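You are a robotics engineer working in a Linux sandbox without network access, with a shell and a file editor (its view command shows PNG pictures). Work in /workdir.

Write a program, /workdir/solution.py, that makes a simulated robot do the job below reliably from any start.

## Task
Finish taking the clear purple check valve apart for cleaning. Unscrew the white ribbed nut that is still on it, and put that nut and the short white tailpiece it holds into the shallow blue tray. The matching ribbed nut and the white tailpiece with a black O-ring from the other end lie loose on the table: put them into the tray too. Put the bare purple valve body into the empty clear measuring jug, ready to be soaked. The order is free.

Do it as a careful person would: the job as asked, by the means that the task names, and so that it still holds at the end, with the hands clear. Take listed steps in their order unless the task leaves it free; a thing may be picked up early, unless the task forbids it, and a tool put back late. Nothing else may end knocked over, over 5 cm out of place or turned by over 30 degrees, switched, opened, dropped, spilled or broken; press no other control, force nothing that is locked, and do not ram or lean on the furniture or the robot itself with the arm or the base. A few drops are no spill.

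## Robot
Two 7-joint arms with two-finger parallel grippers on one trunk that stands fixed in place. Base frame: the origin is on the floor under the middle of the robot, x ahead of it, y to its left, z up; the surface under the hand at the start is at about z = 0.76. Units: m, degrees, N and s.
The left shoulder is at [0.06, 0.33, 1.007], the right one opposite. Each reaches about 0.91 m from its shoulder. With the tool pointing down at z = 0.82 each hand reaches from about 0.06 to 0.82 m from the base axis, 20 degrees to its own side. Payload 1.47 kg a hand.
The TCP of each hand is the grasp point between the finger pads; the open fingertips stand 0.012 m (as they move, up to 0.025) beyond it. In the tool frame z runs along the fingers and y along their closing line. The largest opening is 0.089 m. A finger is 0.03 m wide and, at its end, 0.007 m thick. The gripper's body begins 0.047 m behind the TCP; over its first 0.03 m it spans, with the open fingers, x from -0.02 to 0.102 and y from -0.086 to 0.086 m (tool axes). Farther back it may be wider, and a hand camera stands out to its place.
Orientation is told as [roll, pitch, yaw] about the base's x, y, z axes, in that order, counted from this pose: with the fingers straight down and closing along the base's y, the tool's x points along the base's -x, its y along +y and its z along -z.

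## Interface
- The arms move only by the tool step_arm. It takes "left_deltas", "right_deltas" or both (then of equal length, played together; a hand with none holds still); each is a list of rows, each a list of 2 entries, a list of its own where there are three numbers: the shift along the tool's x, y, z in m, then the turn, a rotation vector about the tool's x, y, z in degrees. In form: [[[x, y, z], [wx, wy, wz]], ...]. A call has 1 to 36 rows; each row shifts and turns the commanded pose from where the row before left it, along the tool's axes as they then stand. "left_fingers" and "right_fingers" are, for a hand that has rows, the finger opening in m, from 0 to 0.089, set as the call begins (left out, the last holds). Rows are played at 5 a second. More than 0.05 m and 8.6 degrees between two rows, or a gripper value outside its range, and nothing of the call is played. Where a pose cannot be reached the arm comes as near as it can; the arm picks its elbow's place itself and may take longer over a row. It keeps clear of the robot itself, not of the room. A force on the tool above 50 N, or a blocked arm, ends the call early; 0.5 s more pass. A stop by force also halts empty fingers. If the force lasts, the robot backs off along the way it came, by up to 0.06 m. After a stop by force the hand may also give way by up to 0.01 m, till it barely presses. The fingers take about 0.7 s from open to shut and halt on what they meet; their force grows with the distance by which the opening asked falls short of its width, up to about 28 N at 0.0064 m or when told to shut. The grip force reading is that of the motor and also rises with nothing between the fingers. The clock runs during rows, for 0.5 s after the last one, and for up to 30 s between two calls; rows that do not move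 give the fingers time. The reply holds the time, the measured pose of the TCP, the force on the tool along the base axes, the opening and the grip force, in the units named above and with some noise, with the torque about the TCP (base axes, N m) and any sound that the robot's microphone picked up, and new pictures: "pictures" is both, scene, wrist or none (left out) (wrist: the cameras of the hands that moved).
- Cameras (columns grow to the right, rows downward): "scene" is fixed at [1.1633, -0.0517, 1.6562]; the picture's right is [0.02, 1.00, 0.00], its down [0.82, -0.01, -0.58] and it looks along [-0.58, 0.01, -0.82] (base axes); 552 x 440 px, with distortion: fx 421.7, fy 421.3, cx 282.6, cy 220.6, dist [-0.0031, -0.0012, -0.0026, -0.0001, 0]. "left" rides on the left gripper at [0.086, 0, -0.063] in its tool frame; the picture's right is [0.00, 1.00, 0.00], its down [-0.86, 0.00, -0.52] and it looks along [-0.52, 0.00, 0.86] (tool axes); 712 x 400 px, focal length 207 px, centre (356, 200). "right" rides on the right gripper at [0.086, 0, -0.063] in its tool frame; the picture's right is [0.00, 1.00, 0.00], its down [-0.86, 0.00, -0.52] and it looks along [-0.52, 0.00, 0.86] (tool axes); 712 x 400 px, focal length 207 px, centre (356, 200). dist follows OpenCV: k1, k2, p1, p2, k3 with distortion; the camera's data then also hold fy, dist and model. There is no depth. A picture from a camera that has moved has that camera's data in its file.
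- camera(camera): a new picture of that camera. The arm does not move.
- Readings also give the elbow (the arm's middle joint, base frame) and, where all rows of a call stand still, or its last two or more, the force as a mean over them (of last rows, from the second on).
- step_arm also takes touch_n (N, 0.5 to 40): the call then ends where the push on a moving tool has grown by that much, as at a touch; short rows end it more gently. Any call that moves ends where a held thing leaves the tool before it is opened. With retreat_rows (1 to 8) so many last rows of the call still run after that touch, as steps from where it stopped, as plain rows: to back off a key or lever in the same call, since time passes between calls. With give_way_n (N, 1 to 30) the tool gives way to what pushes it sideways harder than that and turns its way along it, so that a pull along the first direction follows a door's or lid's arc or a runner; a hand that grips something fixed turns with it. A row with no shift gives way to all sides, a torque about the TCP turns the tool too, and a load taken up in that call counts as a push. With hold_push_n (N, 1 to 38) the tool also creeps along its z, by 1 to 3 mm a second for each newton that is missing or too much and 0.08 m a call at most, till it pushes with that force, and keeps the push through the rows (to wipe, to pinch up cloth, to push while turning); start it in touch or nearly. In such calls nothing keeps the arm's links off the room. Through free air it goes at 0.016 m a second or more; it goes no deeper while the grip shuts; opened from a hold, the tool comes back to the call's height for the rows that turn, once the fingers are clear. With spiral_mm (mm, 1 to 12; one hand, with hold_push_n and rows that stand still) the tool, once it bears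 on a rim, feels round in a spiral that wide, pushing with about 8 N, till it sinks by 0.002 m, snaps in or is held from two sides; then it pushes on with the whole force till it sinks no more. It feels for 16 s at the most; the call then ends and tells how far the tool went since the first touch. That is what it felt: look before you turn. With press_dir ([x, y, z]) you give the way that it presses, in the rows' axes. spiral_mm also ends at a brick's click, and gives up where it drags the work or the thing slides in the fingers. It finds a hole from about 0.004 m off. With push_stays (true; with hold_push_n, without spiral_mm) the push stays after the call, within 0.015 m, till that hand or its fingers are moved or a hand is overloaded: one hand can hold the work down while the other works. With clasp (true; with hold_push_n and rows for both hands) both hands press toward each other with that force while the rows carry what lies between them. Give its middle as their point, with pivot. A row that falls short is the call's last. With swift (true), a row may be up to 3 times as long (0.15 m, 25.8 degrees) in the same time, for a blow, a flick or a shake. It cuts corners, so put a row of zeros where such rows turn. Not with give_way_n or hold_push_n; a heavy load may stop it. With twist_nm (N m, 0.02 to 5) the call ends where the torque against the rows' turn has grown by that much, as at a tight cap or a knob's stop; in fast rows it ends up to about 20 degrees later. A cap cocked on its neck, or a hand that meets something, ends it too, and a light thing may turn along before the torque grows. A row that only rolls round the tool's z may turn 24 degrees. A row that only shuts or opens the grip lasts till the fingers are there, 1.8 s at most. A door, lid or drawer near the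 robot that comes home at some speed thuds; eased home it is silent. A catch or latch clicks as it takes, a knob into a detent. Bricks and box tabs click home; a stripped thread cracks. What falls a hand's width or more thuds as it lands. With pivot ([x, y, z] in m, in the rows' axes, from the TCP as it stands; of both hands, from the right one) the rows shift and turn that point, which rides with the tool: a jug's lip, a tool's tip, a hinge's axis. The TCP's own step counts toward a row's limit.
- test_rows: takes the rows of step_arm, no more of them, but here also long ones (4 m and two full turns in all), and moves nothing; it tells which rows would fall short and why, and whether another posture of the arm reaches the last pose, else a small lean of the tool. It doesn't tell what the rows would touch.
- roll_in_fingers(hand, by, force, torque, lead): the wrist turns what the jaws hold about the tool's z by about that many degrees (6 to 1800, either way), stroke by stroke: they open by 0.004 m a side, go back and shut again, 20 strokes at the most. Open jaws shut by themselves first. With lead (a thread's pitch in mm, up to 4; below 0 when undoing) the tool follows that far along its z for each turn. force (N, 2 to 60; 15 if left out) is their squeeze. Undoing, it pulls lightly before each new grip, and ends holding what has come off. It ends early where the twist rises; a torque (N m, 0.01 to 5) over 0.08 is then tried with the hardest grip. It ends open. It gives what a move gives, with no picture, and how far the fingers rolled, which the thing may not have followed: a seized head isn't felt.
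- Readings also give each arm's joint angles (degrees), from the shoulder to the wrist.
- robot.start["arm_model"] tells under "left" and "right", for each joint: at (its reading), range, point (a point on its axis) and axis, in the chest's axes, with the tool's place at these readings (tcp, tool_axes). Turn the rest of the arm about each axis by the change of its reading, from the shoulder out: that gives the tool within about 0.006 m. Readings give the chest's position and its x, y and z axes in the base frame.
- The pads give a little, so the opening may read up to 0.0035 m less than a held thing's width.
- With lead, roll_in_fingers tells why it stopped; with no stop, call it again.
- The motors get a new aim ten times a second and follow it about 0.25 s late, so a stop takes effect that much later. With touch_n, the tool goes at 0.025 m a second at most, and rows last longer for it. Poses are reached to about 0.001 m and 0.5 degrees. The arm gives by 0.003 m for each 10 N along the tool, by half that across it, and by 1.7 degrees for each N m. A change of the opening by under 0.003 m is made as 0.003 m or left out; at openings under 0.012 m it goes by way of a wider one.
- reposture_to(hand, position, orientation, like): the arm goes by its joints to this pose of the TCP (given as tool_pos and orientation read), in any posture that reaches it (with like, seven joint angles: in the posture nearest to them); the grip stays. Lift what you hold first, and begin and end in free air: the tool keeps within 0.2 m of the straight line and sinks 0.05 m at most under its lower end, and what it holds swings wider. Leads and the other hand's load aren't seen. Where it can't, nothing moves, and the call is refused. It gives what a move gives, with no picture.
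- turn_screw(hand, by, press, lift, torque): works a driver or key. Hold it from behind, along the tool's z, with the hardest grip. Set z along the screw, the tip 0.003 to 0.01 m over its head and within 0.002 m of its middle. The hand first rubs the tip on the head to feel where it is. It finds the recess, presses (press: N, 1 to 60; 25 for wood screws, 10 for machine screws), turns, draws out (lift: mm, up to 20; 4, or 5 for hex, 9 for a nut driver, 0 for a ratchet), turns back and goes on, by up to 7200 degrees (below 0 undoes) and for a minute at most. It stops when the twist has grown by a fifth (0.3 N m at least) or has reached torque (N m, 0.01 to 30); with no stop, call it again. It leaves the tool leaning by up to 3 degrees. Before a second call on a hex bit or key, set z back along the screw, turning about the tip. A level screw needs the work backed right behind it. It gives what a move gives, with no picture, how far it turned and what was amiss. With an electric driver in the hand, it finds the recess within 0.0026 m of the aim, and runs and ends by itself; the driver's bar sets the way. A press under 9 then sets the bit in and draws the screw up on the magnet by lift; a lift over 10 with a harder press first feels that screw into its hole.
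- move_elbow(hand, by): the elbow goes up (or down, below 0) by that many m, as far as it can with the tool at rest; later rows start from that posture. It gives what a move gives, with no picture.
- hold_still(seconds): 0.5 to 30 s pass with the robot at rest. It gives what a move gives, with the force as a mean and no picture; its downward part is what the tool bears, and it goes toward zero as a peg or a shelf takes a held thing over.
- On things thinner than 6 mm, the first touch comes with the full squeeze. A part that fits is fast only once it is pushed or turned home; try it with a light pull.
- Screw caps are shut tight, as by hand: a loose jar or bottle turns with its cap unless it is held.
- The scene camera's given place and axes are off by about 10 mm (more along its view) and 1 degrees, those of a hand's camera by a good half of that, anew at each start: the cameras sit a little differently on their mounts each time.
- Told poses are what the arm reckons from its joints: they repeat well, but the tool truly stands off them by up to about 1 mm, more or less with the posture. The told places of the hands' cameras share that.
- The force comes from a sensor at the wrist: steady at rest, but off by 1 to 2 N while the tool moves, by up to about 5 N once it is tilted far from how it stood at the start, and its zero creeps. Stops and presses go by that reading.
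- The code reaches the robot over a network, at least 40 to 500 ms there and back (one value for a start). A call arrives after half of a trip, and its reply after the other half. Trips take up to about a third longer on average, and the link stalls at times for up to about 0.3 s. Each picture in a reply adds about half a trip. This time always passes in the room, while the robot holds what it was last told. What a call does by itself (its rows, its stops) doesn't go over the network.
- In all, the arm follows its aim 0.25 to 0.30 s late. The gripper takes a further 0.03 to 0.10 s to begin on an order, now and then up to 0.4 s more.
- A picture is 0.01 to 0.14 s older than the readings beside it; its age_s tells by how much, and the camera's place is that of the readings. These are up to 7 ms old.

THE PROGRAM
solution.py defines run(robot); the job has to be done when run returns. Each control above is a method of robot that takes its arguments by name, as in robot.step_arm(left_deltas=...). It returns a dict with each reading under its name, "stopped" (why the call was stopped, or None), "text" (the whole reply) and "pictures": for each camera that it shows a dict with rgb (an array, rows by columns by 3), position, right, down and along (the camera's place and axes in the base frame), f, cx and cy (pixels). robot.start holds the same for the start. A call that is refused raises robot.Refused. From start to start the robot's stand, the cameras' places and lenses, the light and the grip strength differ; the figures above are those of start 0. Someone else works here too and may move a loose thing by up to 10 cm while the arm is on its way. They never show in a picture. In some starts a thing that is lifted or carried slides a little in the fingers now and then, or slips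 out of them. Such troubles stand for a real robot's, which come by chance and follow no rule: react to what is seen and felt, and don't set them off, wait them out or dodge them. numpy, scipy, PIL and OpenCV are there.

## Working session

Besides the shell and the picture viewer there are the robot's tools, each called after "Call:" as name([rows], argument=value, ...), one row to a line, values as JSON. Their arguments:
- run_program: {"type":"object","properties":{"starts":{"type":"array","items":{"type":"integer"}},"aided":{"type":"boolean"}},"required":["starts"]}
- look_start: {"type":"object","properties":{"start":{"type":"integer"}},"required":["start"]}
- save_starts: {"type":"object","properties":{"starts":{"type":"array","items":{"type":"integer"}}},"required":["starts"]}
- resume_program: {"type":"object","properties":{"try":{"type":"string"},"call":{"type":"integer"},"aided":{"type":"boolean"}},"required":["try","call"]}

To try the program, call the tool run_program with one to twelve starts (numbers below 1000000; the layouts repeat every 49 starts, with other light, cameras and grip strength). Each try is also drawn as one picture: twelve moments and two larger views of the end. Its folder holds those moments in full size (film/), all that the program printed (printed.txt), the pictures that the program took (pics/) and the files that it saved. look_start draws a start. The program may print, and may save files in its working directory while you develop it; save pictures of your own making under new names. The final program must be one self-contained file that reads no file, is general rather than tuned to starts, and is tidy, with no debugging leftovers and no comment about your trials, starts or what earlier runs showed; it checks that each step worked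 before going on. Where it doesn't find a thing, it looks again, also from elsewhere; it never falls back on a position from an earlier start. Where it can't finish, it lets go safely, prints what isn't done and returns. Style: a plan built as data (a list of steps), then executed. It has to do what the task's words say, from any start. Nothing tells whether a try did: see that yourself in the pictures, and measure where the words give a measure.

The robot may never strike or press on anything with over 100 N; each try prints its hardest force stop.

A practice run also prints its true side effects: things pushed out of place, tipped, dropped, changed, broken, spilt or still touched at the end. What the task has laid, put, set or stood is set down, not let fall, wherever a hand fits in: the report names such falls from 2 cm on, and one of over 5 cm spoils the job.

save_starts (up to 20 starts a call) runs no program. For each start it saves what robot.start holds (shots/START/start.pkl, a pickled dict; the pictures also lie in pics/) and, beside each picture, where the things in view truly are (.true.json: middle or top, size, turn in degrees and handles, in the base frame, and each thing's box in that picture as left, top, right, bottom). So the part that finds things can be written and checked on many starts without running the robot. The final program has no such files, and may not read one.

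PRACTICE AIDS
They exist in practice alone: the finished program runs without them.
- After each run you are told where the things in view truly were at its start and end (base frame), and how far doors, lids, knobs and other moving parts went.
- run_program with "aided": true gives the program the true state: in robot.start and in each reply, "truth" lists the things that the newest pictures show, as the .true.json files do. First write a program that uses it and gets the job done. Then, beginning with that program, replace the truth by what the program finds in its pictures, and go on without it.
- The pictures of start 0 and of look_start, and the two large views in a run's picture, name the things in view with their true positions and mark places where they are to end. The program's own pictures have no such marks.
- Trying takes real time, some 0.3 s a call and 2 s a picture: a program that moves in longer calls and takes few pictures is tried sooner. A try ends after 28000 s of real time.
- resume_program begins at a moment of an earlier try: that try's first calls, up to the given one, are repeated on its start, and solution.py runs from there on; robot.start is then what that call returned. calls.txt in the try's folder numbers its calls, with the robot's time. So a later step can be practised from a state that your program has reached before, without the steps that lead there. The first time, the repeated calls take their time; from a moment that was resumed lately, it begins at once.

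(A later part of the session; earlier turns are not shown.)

```bash
cd /workdir/dev && cat p3_vision.py p4_find.py
```

```text
# ---------------------------------------------------------------- pictures

def chroma(rgb):
    """Log ratios red/green and blue/green, which shade does not change, and the green level."""
    smooth = cv2.GaussianBlur(rgb.astype(np.float32), (0, 0), 1.0)
    log = np.log(smooth + 8)
    return log[..., 0] - log[..., 1], log[..., 2] - log[..., 1], smooth[..., 1]


def table_tint(rgb):
    red, blue, green = chroma(rgb)
    bright = green > 0.75 * np.percentile(green, 85)
    return np.median(red[bright]), np.median(blue[bright])


class View:
    """A picture with its camera and, for each material, how much each pixel looks like it."""

    def __init__(self, picture, tint, mount):
        self.rgb = picture['rgb']
        self.focal, self.centre = picture['f'], np.array([picture['cx'], picture['cy']])
        self.told_p = np.array(picture['position'], float)
        self.told_R = Rot.from_matrix(np.column_stack([picture[k] for k in ('right', 'down', 'along')])).as_matrix()
        self.remount(mount)
        red, blue, green = chroma(self.rgb)
        table_level = np.percentile(green, 85)
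        red, blue, light = red - tint[0], blue - tint[1], green / table_level
        lit = ramp(light, 0.15, 0.3)
        soft_red, soft_blue = (cv2.GaussianBlur(c, (0, 0), 0.8) for c in (red, blue))
        self.maps = {
            'blue': ramp(blue - red, 0.25, 0.55) * ramp(-red, 0.08, 0.2),
            'purple': ramp(blue, 0.07, 0.2) * ramp(red, -0.16, -0.06) * ramp(light, 0.08, 0.16),
            'white': ramp(soft_blue, 0.008, 0.03) * ramp(-blue, -0.2, -0.11) * ramp(soft_red, -0.06, -0.02) * lit,
            'clear': ramp(-cv2.GaussianBlur(red, (0, 0), 1.5), 0.004, 0.018) * ramp(red, -0.15, -0.09) * lit,
            'table': ramp(-np.hypot(soft_red, soft_blue), -0.035, -0.02) * ramp(light, 0.45, 0.6),
            'red': ramp(red, 0.3, 0.5) * ramp(self.rgb[..., 0].astype(np.float32), 30, 60),
        }
        self.grey = cv2.GaussianBlur(self.rgb.astype(np.float32).mean(2), (0, 0), 0.6) / table_level
        self.light = light
        dark = ((light < 0.24) & (blue < 0.15)).astype(np.uint8)
        labels = cv2.connectedComponents(cv2.morphologyEx(dark, cv2.MORPH_OPEN, np.ones((7, 7))))[1]
        fingers = np.isin(labels, labels[-1][labels[-1] > 0]).astype(np.uint8)
        self.open = 1 - cv2.dilate(fingers, np.ones((7, 7))).astype(np.float32)
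        self.open[int(0.86 * len(light)):] = 0

    def remount(self, mount):
        """Set the camera's true place from the told one and the mount's error (shift, turn)."""
        self.p = self.told_p + self.told_R @ mount[:3]
        self.R = self.told_R @ turn(mount[3:])

    def project(self, points):
        local = (points - self.p) @ self.R
        return self.centre + self.focal * local[..., :2] / np.maximum(local[..., 2:], 0.005)

    def on_plane(self, pixels, z):
        """Where the pixels' rays meet the level plane z; far away for rays that miss it."""
        xy = (np.asarray(pixels, float) - self.centre) / self.focal
        rays = np.concatenate([xy, np.ones_like(xy[..., :1])], -1) @ self.R.T
        return self.p + rays * ((z - self.p[2]) / np.minimum(rays[..., 2:], -1e-3))

    def beside(self, things):
        """One where the picture shows neither the fingers nor these things, else zero."""
        mask = self.open.copy()
        for thing in things:
            if ((thing.points() - self.p) @ self.R[:, 2]).min() > 0.01:
                for section in thing.shape.sections:
                    hull = cv2.convexHull(np.round(self.project(thing.place(section.points))).astype(np.int32))
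                    cv2.fillConvexPoly(mask, hull, 0.0)
        return mask

    def at(self, image, points):
        """The image's values where the points show; zero outside the picture."""
        return sample(image, self.project(points)) * ((points - self.p) @ self.R[:, 2] > 0.01)

    def shows(self, point):
        return self.at(self.open, point[None])[0] > 0.9


def sample(image, pixels):
    """Bilinear samples; zero outside the picture. A pixel's middle lies at half-integer coordinates."""
    flat = (pixels.reshape(-1, 2) - 0.5).astype(np.float32)
    count = len(flat)
    block = np.resize(flat.clip(-9999, 9999), (count // 256 + 1, 256, 2))
    return cv2.remap(image, block, None, cv2.INTER_LINEAR).ravel()[:count].reshape(pixels.shape[:-1])


# ---------------------------------------------------------------- fitting shapes to pictures

Edge = namedtuple('Edge', 'points normals kind')
BLOOM = {'blue': 0.55, 'purple': 0.4}  # pixels by which the bright table eats into a dark outline


def edges_of(thing, view, count=90):
    """The thing's outline and bores in the view, as points in its own axes with outward picture normals."""
    hulls = []
    for section in thing.shape.sections:
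        pixels = view.project(thing.place(section.points))
        order = cv2.convexHull(pixels.astype(np.float32), returnPoints=False)[:, 0]
        corners = pixels[order]
        sides = np.roll(corners, -1, 0) - corners
        lengths = np.maximum(np.linalg.norm(sides, axis=1), 1e-6)
        hulls.append((section, order, corners, lengths, sides[:, ::-1] * [1, -1] / lengths[:, None]))
    spacing = max(1.5, max(h[3].sum() for h in hulls) / count)
    edges = []
    for section, order, corners, lengths, normals in hulls:
        ends = np.cumsum(lengths)
        stations = np.arange(spacing / 2, ends[-1], spacing)
        side = np.searchsorted(ends, stations)
        share = (1 - (ends[side] - stations) / lengths[side])[:, None]
        points = section.points[order[side]] * (1 - share) + section.points[np.roll(order, -1)[side]] * share
        pixels = view.project(thing.place(points)) + normals[side] * 0.7
        keep = np.ones(len(points), bool)
        for other, _, other_corners, _, other_normals in hulls:
            if other is not section:
                keep &= (pixels @ other_normals.T - (other_corners * other_normals).sum(1)).max(1) > 0
        edges.append(Edge(points[keep], normals[side][keep], section.material))
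    for bore in thing.shape.bores:
        face = thing.p + thing.axis * bore.z
        if bore.facing * thing.axis @ unit(view.p - face) > 0.3:
            points = circle(bore.z, bore.radius, count // 2)
            pixels = view.project(thing.place(points))
            normals = (np.roll(pixels, -1, 0) - np.roll(pixels, 1, 0))[:, ::-1] * [1, -1]
            normals /= np.maximum(np.linalg.norm(normals, axis=1, keepdims=True), 1e-6)
            normals *= np.sign(((pixels - pixels.mean(0)) * normals).sum(1))[:, None]
            edges.append(Edge(points, normals, 'bore'))
    return [e for e in edges if len(e.points)]


def edge_strength(view, kind, pixels, normals):
    """How much the picture looks like this kind of edge at the pixels, from 0 to 1."""
    def across(image, offset):
        return sample(image, pixels + normals * offset)

    slope = across(view.grey, 0.75) - across(view.grey, -0.75)
    if kind == 'bore':
        strength = np.tanh(np.maximum(slope, 0) / 0.2) * ramp(across(view.light, 1.5), 0.35, 0.6)
    else:
        material = view.maps[kind]
        inside = (across(material, -1.5) + across(material, -3.0)) / 2
        outside = (across(material, 1.5) + across(material, 3.0)) / 2
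        sharp = np.tanh(np.abs(slope) / (0.4 if kind in ('blue', 'purple') else 0.12))
        strength = np.maximum(inside - outside, 0) * (0.4 + 0.3 * sharp) + 0.3 * sharp * np.sqrt(inside)
    return strength


Match = namedtuple('Match', 'view points normals targets weights')


def match_edges(thing, view, reach):
    """For each point of the thing's edges, the best edge in the picture within reach pixels."""
    offsets = np.linspace(-reach, reach, 2 * min(int(2 * reach), 30) + 1)
    found = []
    for edge in edges_of(thing, view):
        pixels = view.project(thing.place(edge.points))
        probes = pixels[:, None] + edge.normals[:, None] * offsets[:, None]
        strength = edge_strength(view, edge.kind, probes, edge.normals[:, None])
        best = (strength * (1 - 0.4 * (offsets / reach) ** 2)).argmax(1).clip(1, len(offsets) - 2)
        a, b, c = (strength[np.arange(len(best)), best + k] for k in (-1, 0, 1))
        between = np.clip((a - c) / np.minimum(2 * (a - 2 * b + c), -1e-6), -0.5, 0.5)
        offset = offsets[best] + between * (offsets[1] - offsets[0]) + BLOOM.get(edge.kind, 0.0)
        targets = pixels + edge.normals * offset[:, None]
        in_sight = np.minimum(sample(view.open, targets + 3 * edge.normals), sample(view.open, targets - 3 * edge.normals))
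        found.append((edge.points, edge.normals, targets, ramp(b, 0.1, 0.6) * (in_sight > 0.9)))
    return Match(view, *(np.concatenate(x) for x in zip(*found)))


def misses(thing, match):
    return ((match.view.project(thing.place(match.points)) - match.targets) * match.normals).sum(1)


def robust_step(residuals, weights, scales, tolerance, pull=None):
    """One reweighted Gauss-Newton step; scales are the parameters' plausible sizes, pull their present offsets."""
    r = residuals(np.zeros(len(scales)))
    J = np.column_stack([(residuals(d) - r) * 1000 for d in np.diag(scales) / 1000])
    x = np.zeros(len(scales))
    pull = x if pull is None else pull / scales
    for _ in range(4):
        w = weights / (1 + ((r + J @ x) / tolerance) ** 2) ** 2
        x = -np.linalg.solve(J.T @ (J * w[:, None]) + np.eye(len(x)), J.T @ (w * r) + pull)
    return x * scales


SLIDE = np.eye(6)[[0, 1]] * 0.01
SLIDE_AND_TURN = np.vstack([SLIDE, np.eye(6)[5] * 0.2])
ANY_WAY = np.diag([0.01, 0.01, 0.01, 0.2, 0.2, 0.2])


def fit(thing, views, freedoms, reaches=(8, 5, 3, 2)):
    """Move the thing along the freedoms (rows of shift and turn) till its edges lie on the pictures'."""
    for reach in reaches:
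        matches = [match_edges(thing, view, reach) for view in views]
        step = robust_step(lambda x: np.concatenate([misses(thing.shifted(x @ freedoms), m) for m in matches]),
                           np.concatenate([m.weights for m in matches]), np.ones(len(freedoms)), reach * 0.6)
        thing = thing.shifted(step @ freedoms)
    thing.score = float(np.mean([support(thing, view) for view in views]))
    return thing


def support(thing, view):
    """The share of the thing's edges, where in sight, that the picture bears out."""
    total = seen = count = 0.0
    for edge in edges_of(thing, view):
        pixels = view.project(thing.place(edge.points))
        probes = pixels[:, None] + edge.normals[:, None] * np.array([-0.8, 0, 0.8])[:, None]
        strength = edge_strength(view, edge.kind, probes, edge.normals[:, None]).max(1)
        in_sight = sample(view.open, pixels) > 0.9
        total, seen, count = total + (ramp(strength, 0.1, 0.6) * in_sight).sum(), seen + in_sight.sum(), count + len(pixels)
    return total / max(seen, 0.5 * count, 1)


MOUNT_SPREAD = np.array([0.006] * 3 + [0.012] * 3)


def calibrate(views, tray):
    """The error of a hand camera's mount, from several views of the tray, and the tray's place."""
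    mount = np.zeros(6)
    for reach in (20, 14, 9, 5, 3, 2, 2):
        for view in views:
            view.remount(mount)
        matches = [match_edges(tray, view, reach) for view in views]

        def residuals(x):
            for view in views:
                view.remount(mount + x[:6])
            return np.concatenate([misses(tray.shifted(x[6:] @ SLIDE_AND_TURN), m) for m in matches])

        step = robust_step(residuals, np.concatenate([m.weights for m in matches]) * 0.5,
                           np.r_[MOUNT_SPREAD, np.ones(3)], reach * 0.6, np.r_[mount, np.zeros(3)])
        mount, tray = mount + step[:6], tray.shifted(step[6:] @ SLIDE_AND_TURN)
    for view in views:
        view.remount(mount)
    tray.score = min(support(tray, view) for view in views)
    return mount, tray




# ---------------------------------------------------------------- finding things

def in_tray(tray, p):
    return bool((np.abs((p - tray.p) @ tray.R)[:2] < TRAY_INSIDE).all())


def reaches_for(view, p, *lengths):
    """Search ranges in pixels for these lengths at p."""
    return [max(length * view.focal / np.linalg.norm(p - view.p), 2.0) for length in lengths]


def peaks(view, likeness, centre, reach, inner, outer, least):
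    """Places within reach, level with centre, round which a band between two radii shows the likeness; best first."""
    cell = 0.003
    grid = level_grid(centre, reach + outer, cell)
    span = np.arange(-int(outer / cell), int(outer / cell) + 1) * cell
    radii = np.hypot(*np.meshgrid(span, span))
    band = ((radii >= inner) & (radii <= outer)).astype(np.float32)
    share = cv2.GaussianBlur(cv2.filter2D(view.at(likeness, grid), -1, band / band.sum()), (0, 0), 1.0)
    tops = (share == ndimage.maximum_filter(share, 7)) & (share > least)
    return [p for p in grid[tops][np.argsort(-share[tops])] if apart(p, centre) < reach]


def best_of(things):
    return max((thing for thing in things if thing is not None), key=lambda thing: thing.score, default=None)


def sure(thing, least):
    return thing if thing is not None and thing.score > least else None


def best_fit(guesses, view, freedoms, reaches):
    """The guess that fits best; only the more promising ones are fitted to the end."""
    rough = sorted((fit(guess, [view], freedoms, reaches[:2]) for guess in guesses), key=lambda thing: -thing.score)
    return best_of(fit(guess, [view], freedoms, reaches[1:]) for guess in rough[:3])


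def refit(thing, view):
    """The thing where the view shows it, if it has moved little and rests as it did."""
    freedoms = SLIDE if thing.tilt < 3 else SLIDE_AND_TURN
    return fit(thing, [view], freedoms, reaches_for(view, thing.p, 0.008, 0.005, 0.003, 0.002))


def with_lean(thing, view):
    """The thing as it is, or leaning on something if that fits clearly better."""
    reaches = reaches_for(view, thing.p, 0.005, 0.004, 0.003, 0.002, 0.002)
    raised = [thing.shifted(np.r_[unit(view.p - thing.p) * 0.008, level(heading) * 0.3]) for heading in range(0, 360, 90)]
    leaning = best_fit([thing] + raised, view, ANY_WAY, reaches)
    rests = abs(leaning.points()[:, 2].min() - TABLE_Z - 0.008) < 0.014
    better = leaning.score > thing.score + 0.06 and angle_between(leaning.axis, thing.axis) > 5
    return leaning if rests and better else thing


def find_tray(view):
    """The tray, its length and place guessed from the box round each blue patch."""
    count, labels = cv2.connectedComponents(cv2.dilate((view.maps['blue'] > 0.6).astype(np.uint8), np.ones((3, 3))))
    sizes = np.bincount(labels.ravel())
    guesses = []
    for label in 1 + np.argsort(-sizes[1:])[:4]:
        points = view.on_plane(np.argwhere(labels == label)[:, ::-1] + 0.5, TABLE_Z + 0.012)
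        if sizes[label] > 150 and np.linalg.norm(points - view.p, axis=1).max() < 1.1:
            centre, _, angle = cv2.minAreaRect((points[:, :2] * 1000).astype(np.float32))
            guesses += [Thing(TRAY, at_height(np.array(centre) / 1000, TABLE_Z), spin(angle + more)) for more in (0, 90)]
    return sure(best_of(fit(guess, [view], SLIDE_AND_TURN, (14, 8, 5, 3, 2)) for guess in guesses), 0.45)


def ring_at(view, p, floor):
    """The nut or tailpiece that best explains the picture at p, upright or on its side."""
    reaches = reaches_for(view, p, 0.01, 0.005, 0.003, 0.002)
    ring = best_fit([Thing.along(shape, at_height(p, floor + shape.half_length), UP * sign)
                     for shape in (NUT, TAILPIECE) for sign in (1, -1)], view, SLIDE, reaches)
    if ring.score > 0.8:
        return ring
    lying = best_fit([Thing.along(shape, at_height(p, floor + height), level(heading) - UP * dip)
                      for shape, height, dip in ((NUT, 0.0315, 0.0), (TAILPIECE, 0.023, 0.13))
                      for heading in range(0, 360, 45)], view, SLIDE_AND_TURN, reaches)
    lying.score *= ramp(view.at(view.maps['white'], lying.place(lying.shape.points * 0.6)).mean(), 0.2, 0.7)
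    return lying if lying.score > ring.score + 0.05 else ring


def find_rings(view, centre, reach, tray, known):
    """The nuts and tailpieces within reach of centre, other than the known things; best first."""
    white = view.maps['white'] * view.beside(known)
    found = [ring_at(view, p, TABLE_Z + TRAY_FLOOR * in_tray(tray, p))
             for p in peaks(view, white, at_height(centre, TABLE_Z + 0.028), reach, 0.012, 0.03, 0.12)[:16]]
    rings = []
    for ring in sorted(found, key=lambda thing: -thing.score):
        if ring.score > 0.58 and all(other.distance(ring.p) > 0.008 for other in known + rings):
            rings.append(ring)
    return rings


def find_valve(view, shapes, centre, reach):
    found = []
    for p in peaks(view, view.maps['purple'] * view.open, at_height(centre, TABLE_Z + 0.035), reach, 0, 0.05, 0.04)[:2]:
        reaches = reaches_for(view, p, 0.025, 0.012, 0.006, 0.003, 0.002)
        for shape in shapes:
            standing = [Thing.along(shape, at_height(view.on_plane(view.project(p), TABLE_Z + z), TABLE_Z + shape.half_length))
                        for z in (0.05, 0.08, 0.11)]
            found.append(best_fit(standing, view, SLIDE, reaches))
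            if shape is not CAPPED_BODY:
                lying = [Thing.along(shape, at_height(p, TABLE_Z + 0.031), level(heading)) for heading in range(0, 360, 30)]
                found.append(best_fit(lying, view, SLIDE_AND_TURN, reaches))
    return sure(best_of(found), 0.45)


def find_jug(view, centre, reach):
    """The jug; its tint is strongest where its far side shows, so guesses also lie nearer to the camera."""
    places = peaks(view, view.maps['clear'] * view.open, at_height(centre, TABLE_Z + 0.03), reach, 0, 0.045, 0.25)[:10]
    guesses = [Thing.along(JUG, at_height(p, TABLE_Z) + unit((view.p - p) * FLAT) * nearer)
               for p in places for nearer in (0.0, 0.03, 0.06, 0.09)]
    return sure(best_fit(guesses, view, SLIDE, reaches_for(view, places[0], 0.025, 0.012, 0.008, 0.005)), 0.3) if places else None


def find_signs(view, centre, reach):
    """Red things that stand about, to be kept clear of."""
    places = peaks(view, view.maps['red'], at_height(centre, TABLE_Z + 0.045), reach, 0, 0.045, 0.2)
    return [Thing.along(SIGN, at_height(p, TABLE_Z)) for p in places]
```

```bash
cd /workdir/dev && cat kin.py base.py h4.py e4.py; ls; ls ../runs | tail -30
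```

```text
class Kinematics:
    """Forward and inverse kinematics of one arm, from the model that the robot tells."""
    def __init__(self, start, hand):
        m = start['arm_model'][hand]
        axes = np.array(start['chest axes']).T
        self.at = np.radians(m['at'])
        self.low, self.high = np.radians(m['range']).T
        self.points = np.array(m['point']) @ axes.T + start['chest position']
        self.axes = np.array(m['axis']) @ axes.T
        self.axes /= np.linalg.norm(self.axes, axis=1, keepdims=True)
        self.tcp = axes @ m['tcp'] + start['chest position']
        self.tool = Rot.from_matrix(axes @ np.array(m['tool_axes']).T).as_matrix()
        self.shoulder = self.points[0]

    def chain(self, q):
        turns = Rot.from_rotvec(self.axes * (q - self.at)[:, None]).as_matrix()
        R, t = np.eye(3), np.zeros(3)
        points, axes = np.zeros((7, 3)), np.zeros((7, 3))
        for i in range(7):
            points[i], axes[i] = R @ self.points[i] + t, R @ self.axes[i]
            R = R @ turns[i]
            t = points[i] - R @ self.points[i]
        return R @ self.tcp + t, R @ self.tool, points, axes

    def solve(self, p, R, q, margin=3.0, rounds=40):
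        q = np.radians(q)
        low, high = self.low + np.radians(margin), self.high - np.radians(margin)
        for _ in range(rounds):
            tp, tR, points, axes = self.chain(q)
            e = np.r_[p - tp, 0.2 * Rot.from_matrix(R @ tR.T).as_rotvec()]
            miss = np.linalg.norm(e)
            if miss < 3e-4:
                break
            J = np.vstack([np.cross(axes, tp - points).T, 0.2 * axes.T])
            for _ in range(2):
                dq = J.T @ np.linalg.solve(J @ J.T + 1e-4 * np.eye(6), e)
                stuck = ((q <= low) & (dq < 0)) | ((q >= high) & (dq > 0))
                if not stuck.any():
                    break
                J[:, stuck] = 0
            q = np.clip(q + dq * min(1, 0.4 / max(np.abs(dq).max(), 1e-9)), low, high)
        return np.degrees(q), miss
import numpy as np, cv2, pickle
from scipy.spatial.transform import Rotation as Rot
DOWN = np.diag([-1.0, 1.0, -1.0])
def rot_of(rpy): return Rot.from_euler('xyz', rpy, degrees=True).as_matrix() @ DOWN
def rpy_of(R): return Rot.from_matrix(R @ DOWN).as_euler('xyz', degrees=True)
def unit(v): v=np.asarray(v,float); return v/np.linalg.norm(v)
def frame(z, y):
    z=unit(z); y=unit(np.asarray(y,float)-z*np.dot(y,z)); return np.column_stack([np.cross(y,z),y,z])
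def rows_between(p0,R0,p1,R1,step=0.04,turn=8.0):
    w=Rot.from_matrix(R0.T@R1).as_rotvec(degrees=True)
    n=max(1,int(np.ceil(max(np.linalg.norm(p1-p0)/step,np.linalg.norm(w)/turn))))
    rows=[];R=R0
    dR=Rot.from_rotvec(w/n,degrees=True).as_matrix()
    for i in range(n):
        rows.append([(R.T@(p1-p0)/n).tolist(),(w/n).tolist()]); R=R@dR
    return rows
class Bot:
    def __init__(s,robot):
        s.r=robot; s.last=robot.start; s.n=0
    def pose(s,h): return np.array(s.last[h+'_tool_pos']),rot_of(s.last[h+'_orientation'])
    def note(s,r,h,tag=''):
        s.last=r
        print(tag,'t',r['t'],h,r[h+'_tool_pos'],r[h+'_orientation'],'F',r[h+'_ft_force'],'T',r[h+'_ft_torque'],'w',r[h+'_gripper_width'],r[h+'_finger_force'],[int(x) for x in r[h+'_joint angles']],'STOP' if r['stopped'] else '')
        extra=[l for l in r['text'].split('\n') if not l.startswith(('t:','left_','right_','chest')) and 'joints allow' not in l]
        if extra: print('    ',extra)
        return r
    def move(s,h,p,R=None,fingers=None,step=0.04,turn=8.0,**kw):
        p0,R0=s.pose(h)
        R=R0 if R is None else R
        rows=rows_between(p0,R0,np.array(p,float),R,step,turn)
        for i in range(0,len(rows),36):
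            a={h+'_deltas':rows[i:i+36]}
            if fingers is not None: a[h+'_fingers']=fingers
            r=s.note(s.r.step_arm(**a,**kw),h,'move')
            if r['stopped']: break
        return r
    def grip(s,h,w,n=1):
        return s.note(s.r.step_arm(**{h+'_deltas':[[[0,0,0],[0,0,0]]]*n,h+'_fingers':w}),h,'grip')
    def pic(s,cam):
        r=s.r.camera(camera=cam); s.n+=1
        pickle.dump({k:v for k,v in r.items()},open(f'shot{s.n:02d}_{cam}.pkl','wb'))
        return r
    def look(s,h,target,dist,yaw=0,elev=90):
        # camera looks at target from dist, heading yaw, elevation elev
        cy,sy=np.cos(np.radians(yaw)),np.sin(np.radians(yaw))
        R=rot_of([0,31.1-(90-elev),yaw])
        al=R@np.array([-0.517,0,0.856])
        p=np.array(target)-al*dist-R@np.array([0.086,0,-0.063])
        s.move(h,p,R); return s.pic(h)
    def truth(s,*cams,names=('valve','outlet')):
        T={}
        for c in cams or ('scene',):
            for t in s.pic(c)['truth']: T[t['name']]=t
        print('   TRUTH',[(n,t.get('centre'),t.get('yaw'),t.get('tilt')) for n,t in T.items() if any(k in n for k in names)])
        return T
def tool(heading,tilt,camup=False):
    return rot_of([0,-tilt,heading])@(np.diag([-1,-1,1]) if camup else np.eye(3))
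import builtins
_log=open('log.txt','w')
def print(*a): builtins.print(*a,file=_log,flush=True)
def spin(deg): return Rot.from_euler('z',deg,degrees=True).as_matrix()
def path_poses(p0,R0,p1,R1,extra,step=0.04,turn=8.0):
    ax=np.cross(R0[:,2],R1[:,2]); s=np.linalg.norm(ax)
    sw=ax/max(s,1e-9)*np.arctan2(s,R0[:,2]@R1[:,2])
    M=(Rot.from_rotvec(sw).as_matrix()@R0).T@R1
    tw=np.degrees(np.arctan2(M[1,0],M[0,0]))+extra
    n=max(1,int(np.ceil(max(np.linalg.norm(p1-p0)/step,(np.degrees(np.linalg.norm(sw))+abs(tw))/turn))))
    return [(p0+(p1-p0)*t,Rot.from_rotvec(sw*t).as_matrix()@R0@spin(tw*t)) for t in np.arange(n+1)/n],tw
class B2(Bot):
    def __init__(s,robot):
        Bot.__init__(s,robot); s.K={h:Kinematics(robot.start,h) for h in('left','right')}; s.T={}
    def go(s,h,p,R=None,fingers=None,step=0.04,**kw):
        p0,R0=s.pose(h); R=R0 if R is None else R; p=np.array(p,float); best=None
        for ex in(0,360,-360):
            P,tw=path_poses(p0,R0,p,R,ex,step)
            if abs(tw)>350: continue
            q=s.last[h+'_joint angles']; worst=0
            for a,A in P[1:]:
                q,m=s.K[h].solve(a,A,q); worst=max(worst,m)
            c=worst*1000+abs(tw)/1000+max(0,abs(q[6])-160)
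            if best is None or c<best[0]: best=c,P
        P=best[1]
        rows=[[(A.T@(b_-a)).tolist(),Rot.from_matrix(A.T@B).as_rotvec(degrees=True).tolist()] for (a,A),(b_,B) in zip(P,P[1:])]
        for i in range(0,len(rows),36):
            a={h+'_deltas':rows[i:i+36]}
            if fingers is not None: a[h+'_fingers']=fingers
            r=s.note(s.r.step_arm(**a,**kw),h,'go')
            if r['stopped']: break
        return r
    def see(s,cam,tag=''):
        r=s.r.camera(camera=cam); s.n+=1
        pickle.dump(dict(r,state={k:v for k,v in s.last.items() if k not in('pictures','text','truth')},tag=tag),open(f'shot{s.n:02d}_{cam}.pkl','wb'))
        s.take(r['truth'])
    def take(s,truth):
        for t in truth:
            if 'centre' not in t: continue
            o=s.T.get(t['name'])
            if o is not None and np.linalg.norm(np.array(o['centre'])-t['centre'])>0.003: print('   MOVED',t['name'],o['centre'],'->',t['centre'],t.get('yaw'),t.get('tilt'))
            s.T[t['name']]=t
    def c(s,n): return np.array(s.T[n]['centre'])
    def inhand(s,h,n):
        s.see(h,'held '+n); p,R=s.pose(h); print('   INHAND',n,(R.T@(s.c(n)-p)).round(4),'tilt',s.T[n]['tilt'],'w',s.last[h+'_gripper_width'])
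        return s.c(n)-p
UP=np.array([0,0,1.0])
def slot(b,u,v):
    y=np.radians(b.T['blue parts tray']['yaw']); c=b.c('blue parts tray')
    return np.array([c[0]+u*np.cos(y)-v*np.sin(y),c[1]+u*np.sin(y)+v*np.cos(y),0.764])
def stow(b,n,uv,yaw,half,w):
    h='right'; off=b.inhand(h,n); p,R=b.pose(h)
    if np.linalg.norm(off)>0.06: return False
    R2=rot_of([0,0,yaw]); 
    b.go(h,slot(b,*uv)+UP*0.1,R2); off=b.inhand(h,n)
    if np.linalg.norm(off)>0.06: return False
    t=slot(b,*uv)+UP*half-off
    b.go(h,t+UP*0.012,step=0.02); b.go(h,t-UP*0.006,step=0.003,touch_n=3)
    b.grip(h,w+0.008); b.go(h,t+UP*0.1,step=0.02); b.see(h,'after'); return True
import builtins
_log=open('log.txt','w')
def print(*a): builtins.print(*a,file=_log,flush=True)
def spin(deg): return Rot.from_euler('z',deg,degrees=True).as_matrix()
def path_poses(p0,R0,p1,R1,extra,step=0.04,turn=8.0):
    ax=np.cross(R0[:,2],R1[:,2]); s=np.linalg.norm(ax)
    sw=ax/max(s,1e-9)*np.arctan2(s,R0[:,2]@R1[:,2])
    M=(Rot.from_rotvec(sw).as_matrix()@R0).T@R1
    tw=np.degrees(np.arctan2(M[1,0],M[0,0]))+extra
    n=max(1,int(np.ceil(max(np.linalg.norm(p1-p0)/step,(np.degrees(np.linalg.norm(sw))+abs(tw))/turn))))
    return [(p0+(p1-p0)*t,Rot.from_rotvec(sw*t).as_matrix()@R0@spin(tw*t)) for t in np.arange(n+1)/n],tw
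class B2(Bot):
    def __init__(s,robot):
        Bot.__init__(s,robot); s.K={h:Kinematics(robot.start,h) for h in('left','right')}; s.T={}
    def go(s,h,p,R=None,fingers=None,step=0.04,**kw):
        p0,R0=s.pose(h); R=R0 if R is None else R; p=np.array(p,float); best=None
        for ex in(0,360,-360):
            P,tw=path_poses(p0,R0,p,R,ex,step)
            if abs(tw)>350: continue
            q=s.last[h+'_joint angles']; worst=0
            for a,A in P[1:]:
                q,m=s.K[h].solve(a,A,q); worst=max(worst,m)
            c=worst*1000+abs(tw)/1000+max(0,abs(q[6])-160)
            if best is None or c<best[0]: best=c,P
        P=best[1]
        rows=[[(A.T@(b_-a)).tolist(),Rot.from_matrix(A.T@B).as_rotvec(degrees=True).tolist()] for (a,A),(b_,B) in zip(P,P[1:])]
        for i in range(0,len(rows),36):
            a={h+'_deltas':rows[i:i+36]}
            if fingers is not None: a[h+'_fingers']=fingers
            r=s.note(s.r.step_arm(**a,**kw),h,'go')
            if r['stopped']: break
        return r
    def see(s,cam,tag=''):
        r=s.r.camera(camera=cam); s.n+=1
        pickle.dump(dict(r,state={k:v for k,v in s.last.items() if k not in('pictures','text','truth')},tag=tag),open(f'shot{s.n:02d}_{cam}.pkl','wb'))
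        s.take(r['truth'])
    def take(s,truth):
        for t in truth:
            if 'centre' not in t: continue
            o=s.T.get(t['name'])
            if o is not None and np.linalg.norm(np.array(o['centre'])-t['centre'])>0.003: print('   MOVED',t['name'],o['centre'],'->',t['centre'],t.get('yaw'),t.get('tilt'))
            s.T[t['name']]=t
    def c(s,n): return np.array(s.T[n]['centre'])
    def inhand(s,h,n):
        s.see(h,'held '+n); p,R=s.pose(h); print('   INHAND',n,(R.T@(s.c(n)-p)).round(4),'tilt',s.T[n]['tilt'],'w',s.last[h+'_gripper_width'])
        return s.c(n)-p
UP=np.array([0,0,1.0])
def slot(b,u,v):
    y=np.radians(b.T['blue parts tray']['yaw']); c=b.c('blue parts tray')
    return np.array([c[0]+u*np.cos(y)-v*np.sin(y),c[1]+u*np.sin(y)+v*np.cos(y),0.764])
def stow(b,n,uv,yaw,half,w):
    h='right'; off=b.inhand(h,n); p,R=b.pose(h)
    if np.linalg.norm(off)>0.06: return False
    R2=rot_of([0,0,yaw]); 
    b.go(h,slot(b,*uv)+UP*0.1,R2); off=b.inhand(h,n)
    if np.linalg.norm(off)>0.06: return False
    t=slot(b,*uv)+UP*half-off
    b.go(h,t+UP*0.012,step=0.02); b.go(h,t-UP*0.006,step=0.003,touch_n=3)
    b.grip(h,w+0.008); b.go(h,t+UP*0.1,step=0.02); b.see(h,'after'); return True
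def run(robot):
    b=B2(robot); b.take(robot.start['truth'])
    b.go('left',[0.35,0.35,1.1],rot_of([0,0,60]))
    for n,uv,yaw,dz,half,w in[('inlet union nut',(-0.023,-0.021),0,0.012,0.0145,0.061),('inlet tailpiece',(-0.053,0.029),-45,0.026,0.016,0.049)]:
        for attempt in range(3):
            b.see('scene')
            b.go('right',b.c(n)+UP*0.13,rot_of([0,0,-90]),fingers=0.089); b.see('right','over '+n)
            b.go('right',b.c(n)+UP*0.06); b.see('right','near '+n)
            b.go('right',b.c(n)+UP*dz,step=0.02); b.grip('right',0)
            b.go('right',b.c(n)+UP*0.08,step=0.02)
            if stow(b,n,uv,yaw,half,w): break
    b.go('right',[0.35,-0.25,1.05],rot_of([0,0,-120]),fingers=0.089)
    n='clear check valve'
    b.go('left',b.c(n)+UP*0.15,rot_of([0,0,66])); b.see('left','over valve')
    for k in range(2):
        a=unit(b.c('outlet tailpiece')-b.c(n)); R=frame([0,0,-1],np.cross([0,0,-1],a))
        g=b.c(n)-a*0.008
        if k==0: b.go('left',g+UP*0.07,R); b.see('left','near valve')
    b.go('left',g+UP*0.004,R,step=0.02); b.grip('left',0)
    b.go('left',g+UP*0.08,step=0.02); b.inhand('left',n)
    S=np.array([0.5,max(b.c('blue parts tray')[1]+0.2,0.05),0.76])
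    b.go('left',S+UP*0.11,tool(-90,90,True)); off=b.inhand('left',n)
    if np.linalg.norm(off)>0.06: b.see('scene'); return
    b.go('left',S+UP*0.076-off,step=0.02); b.go('left',S+UP*0.055-off,step=0.003,touch_n=4)
    b.inhand('left',n)
    N='outlet union nut'
    b.go('right',b.c(N)+UP*0.1,rot_of([0,0,-180])); b.see('right','over standing')
    b.go('right',b.c(N)+UP*0.1,rot_of([0,0,-300]))
    b.go('right',b.c(N)+UP*0.006,step=0.02,fingers=0.08)
    for k in range(8):
        b.grip('right',0)
        if k==0: b.note(robot.step_arm(right_deltas=[[[0,0,-0.00004],[0,0,-5]]]*6),'right','break')
        m=14 if k==0 else 15
        b.note(robot.step_arm(right_deltas=[[[0,0,-0.003*20/360],[0,0,-20]]]*m),'right','stroke')
        p,R=b.pose('right')
        if k>=4:
            r=b.move('right',p+UP*0.015,step=0.002,touch_n=6)
            if not r['stopped']: break
        b.grip('right',0.075)
        b.note(robot.step_arm(right_deltas=[[[0,0,0],[0,0,300/13]]]*13),'right','back')
    b.go('right',p+UP*0.06,step=0.01); b.see('left','nut off')
    if not stow(b,N,(0.023,0.021),-20,0.0145,0.061): b.see('scene'); return
    N='outlet tailpiece'; b.see('left')
    b.go('right',b.pose('right')[0]*[1,1,0]+UP*0.99,fingers=0.07)
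    b.go('right',b.c(N)+UP*0.085,rot_of([0,0,-90])); b.see('right','over outlet tailpiece')
    b.go('right',b.c(N)+UP*0.026,step=0.02); b.grip('right',0); b.go('right',b.c(N)+UP*0.07,step=0.02)
    if not stow(b,N,(0.053,-0.028),-45,0.016,0.04): b.see('scene'); return
    b.go('right',[0.35,-0.3,1.05],rot_of([0,0,-120]),fingers=0.089)
    b.grip('left',0.089); p,R=b.pose('left'); b.go('left',p-R[:,2]*0.06,step=0.02); b.see('left','standing body')
    R=tool(-70,55,True); top=b.c(n)+UP*0.064; g=top+UP*0.003-R[:,2]*0.004
    b.go('left',g-R[:,2]*0.07,R); b.see('left','near standing body')
    b.go('left',g,step=0.02); b.grip('left',0); b.go('left',g+UP*0.05,step=0.02); b.inhand('left',n)
    J='measuring jug'; b.see('scene'); y=np.radians(b.T[J]['yaw']); j=b.c(J)-0.015*np.array([np.cos(y),np.sin(y),0]); j[2]=0
    d=j-[0.06,0.33,0]; D=np.linalg.norm(d); d/=D; R=tool(np.degrees(np.arctan2(d[1],d[0])),55,True)
    b.go('left',g*[1,1,0]+UP*1.05)
    b.go('left',j-d*0.13+UP*1.05,R); b.inhand('left',n)
    t=j-d*max(0.0,min(0.025,D-0.875))
    b.go('left',t+UP*1.05,R,step=0.02); b.inhand('left',n)
    b.go('left',t+UP*0.93,step=0.02); b.inhand('left',n)
    b.go('left',t+UP*0.895,step=0.003,touch_n=3); b.inhand('left',n); b.see('scene')
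    b.grip('left',0.062); p,R=b.pose('left'); b.go('left',p-R[:,2]*0.04+UP*0.03,step=0.01); b.see('left','after'); b.go('left',p-R[:,2]*0.15+UP*0.05); b.see('left','after')
base.py
data.py
e1.py
e2.py
e3.py
e4.py
e5.py
h4.py
k1.py
k2.py
kin.py
lib.py
mont.py
mounts.pkl
mounts_true.pkl
ortho.py
p1_basics.py
p2_shapes.py
p3_vision.py
p4_find.py
t1.py
t2.py
t3.py
t4.py
t5.py
t6.py
t7.py
v1.py
v2.py
v3.py
v4.py
v5.py
v6.py
v7.py
vis.py
003_start0
004_start0
005_start0
006_start0
007_start0
008_start0
009_start0
009_start1
009_start2
009_start3
009_start4
009_start5
010_start10
010_start11
010_start13
010_start14
010_start6
010_start7
010_start8
010_start9
```

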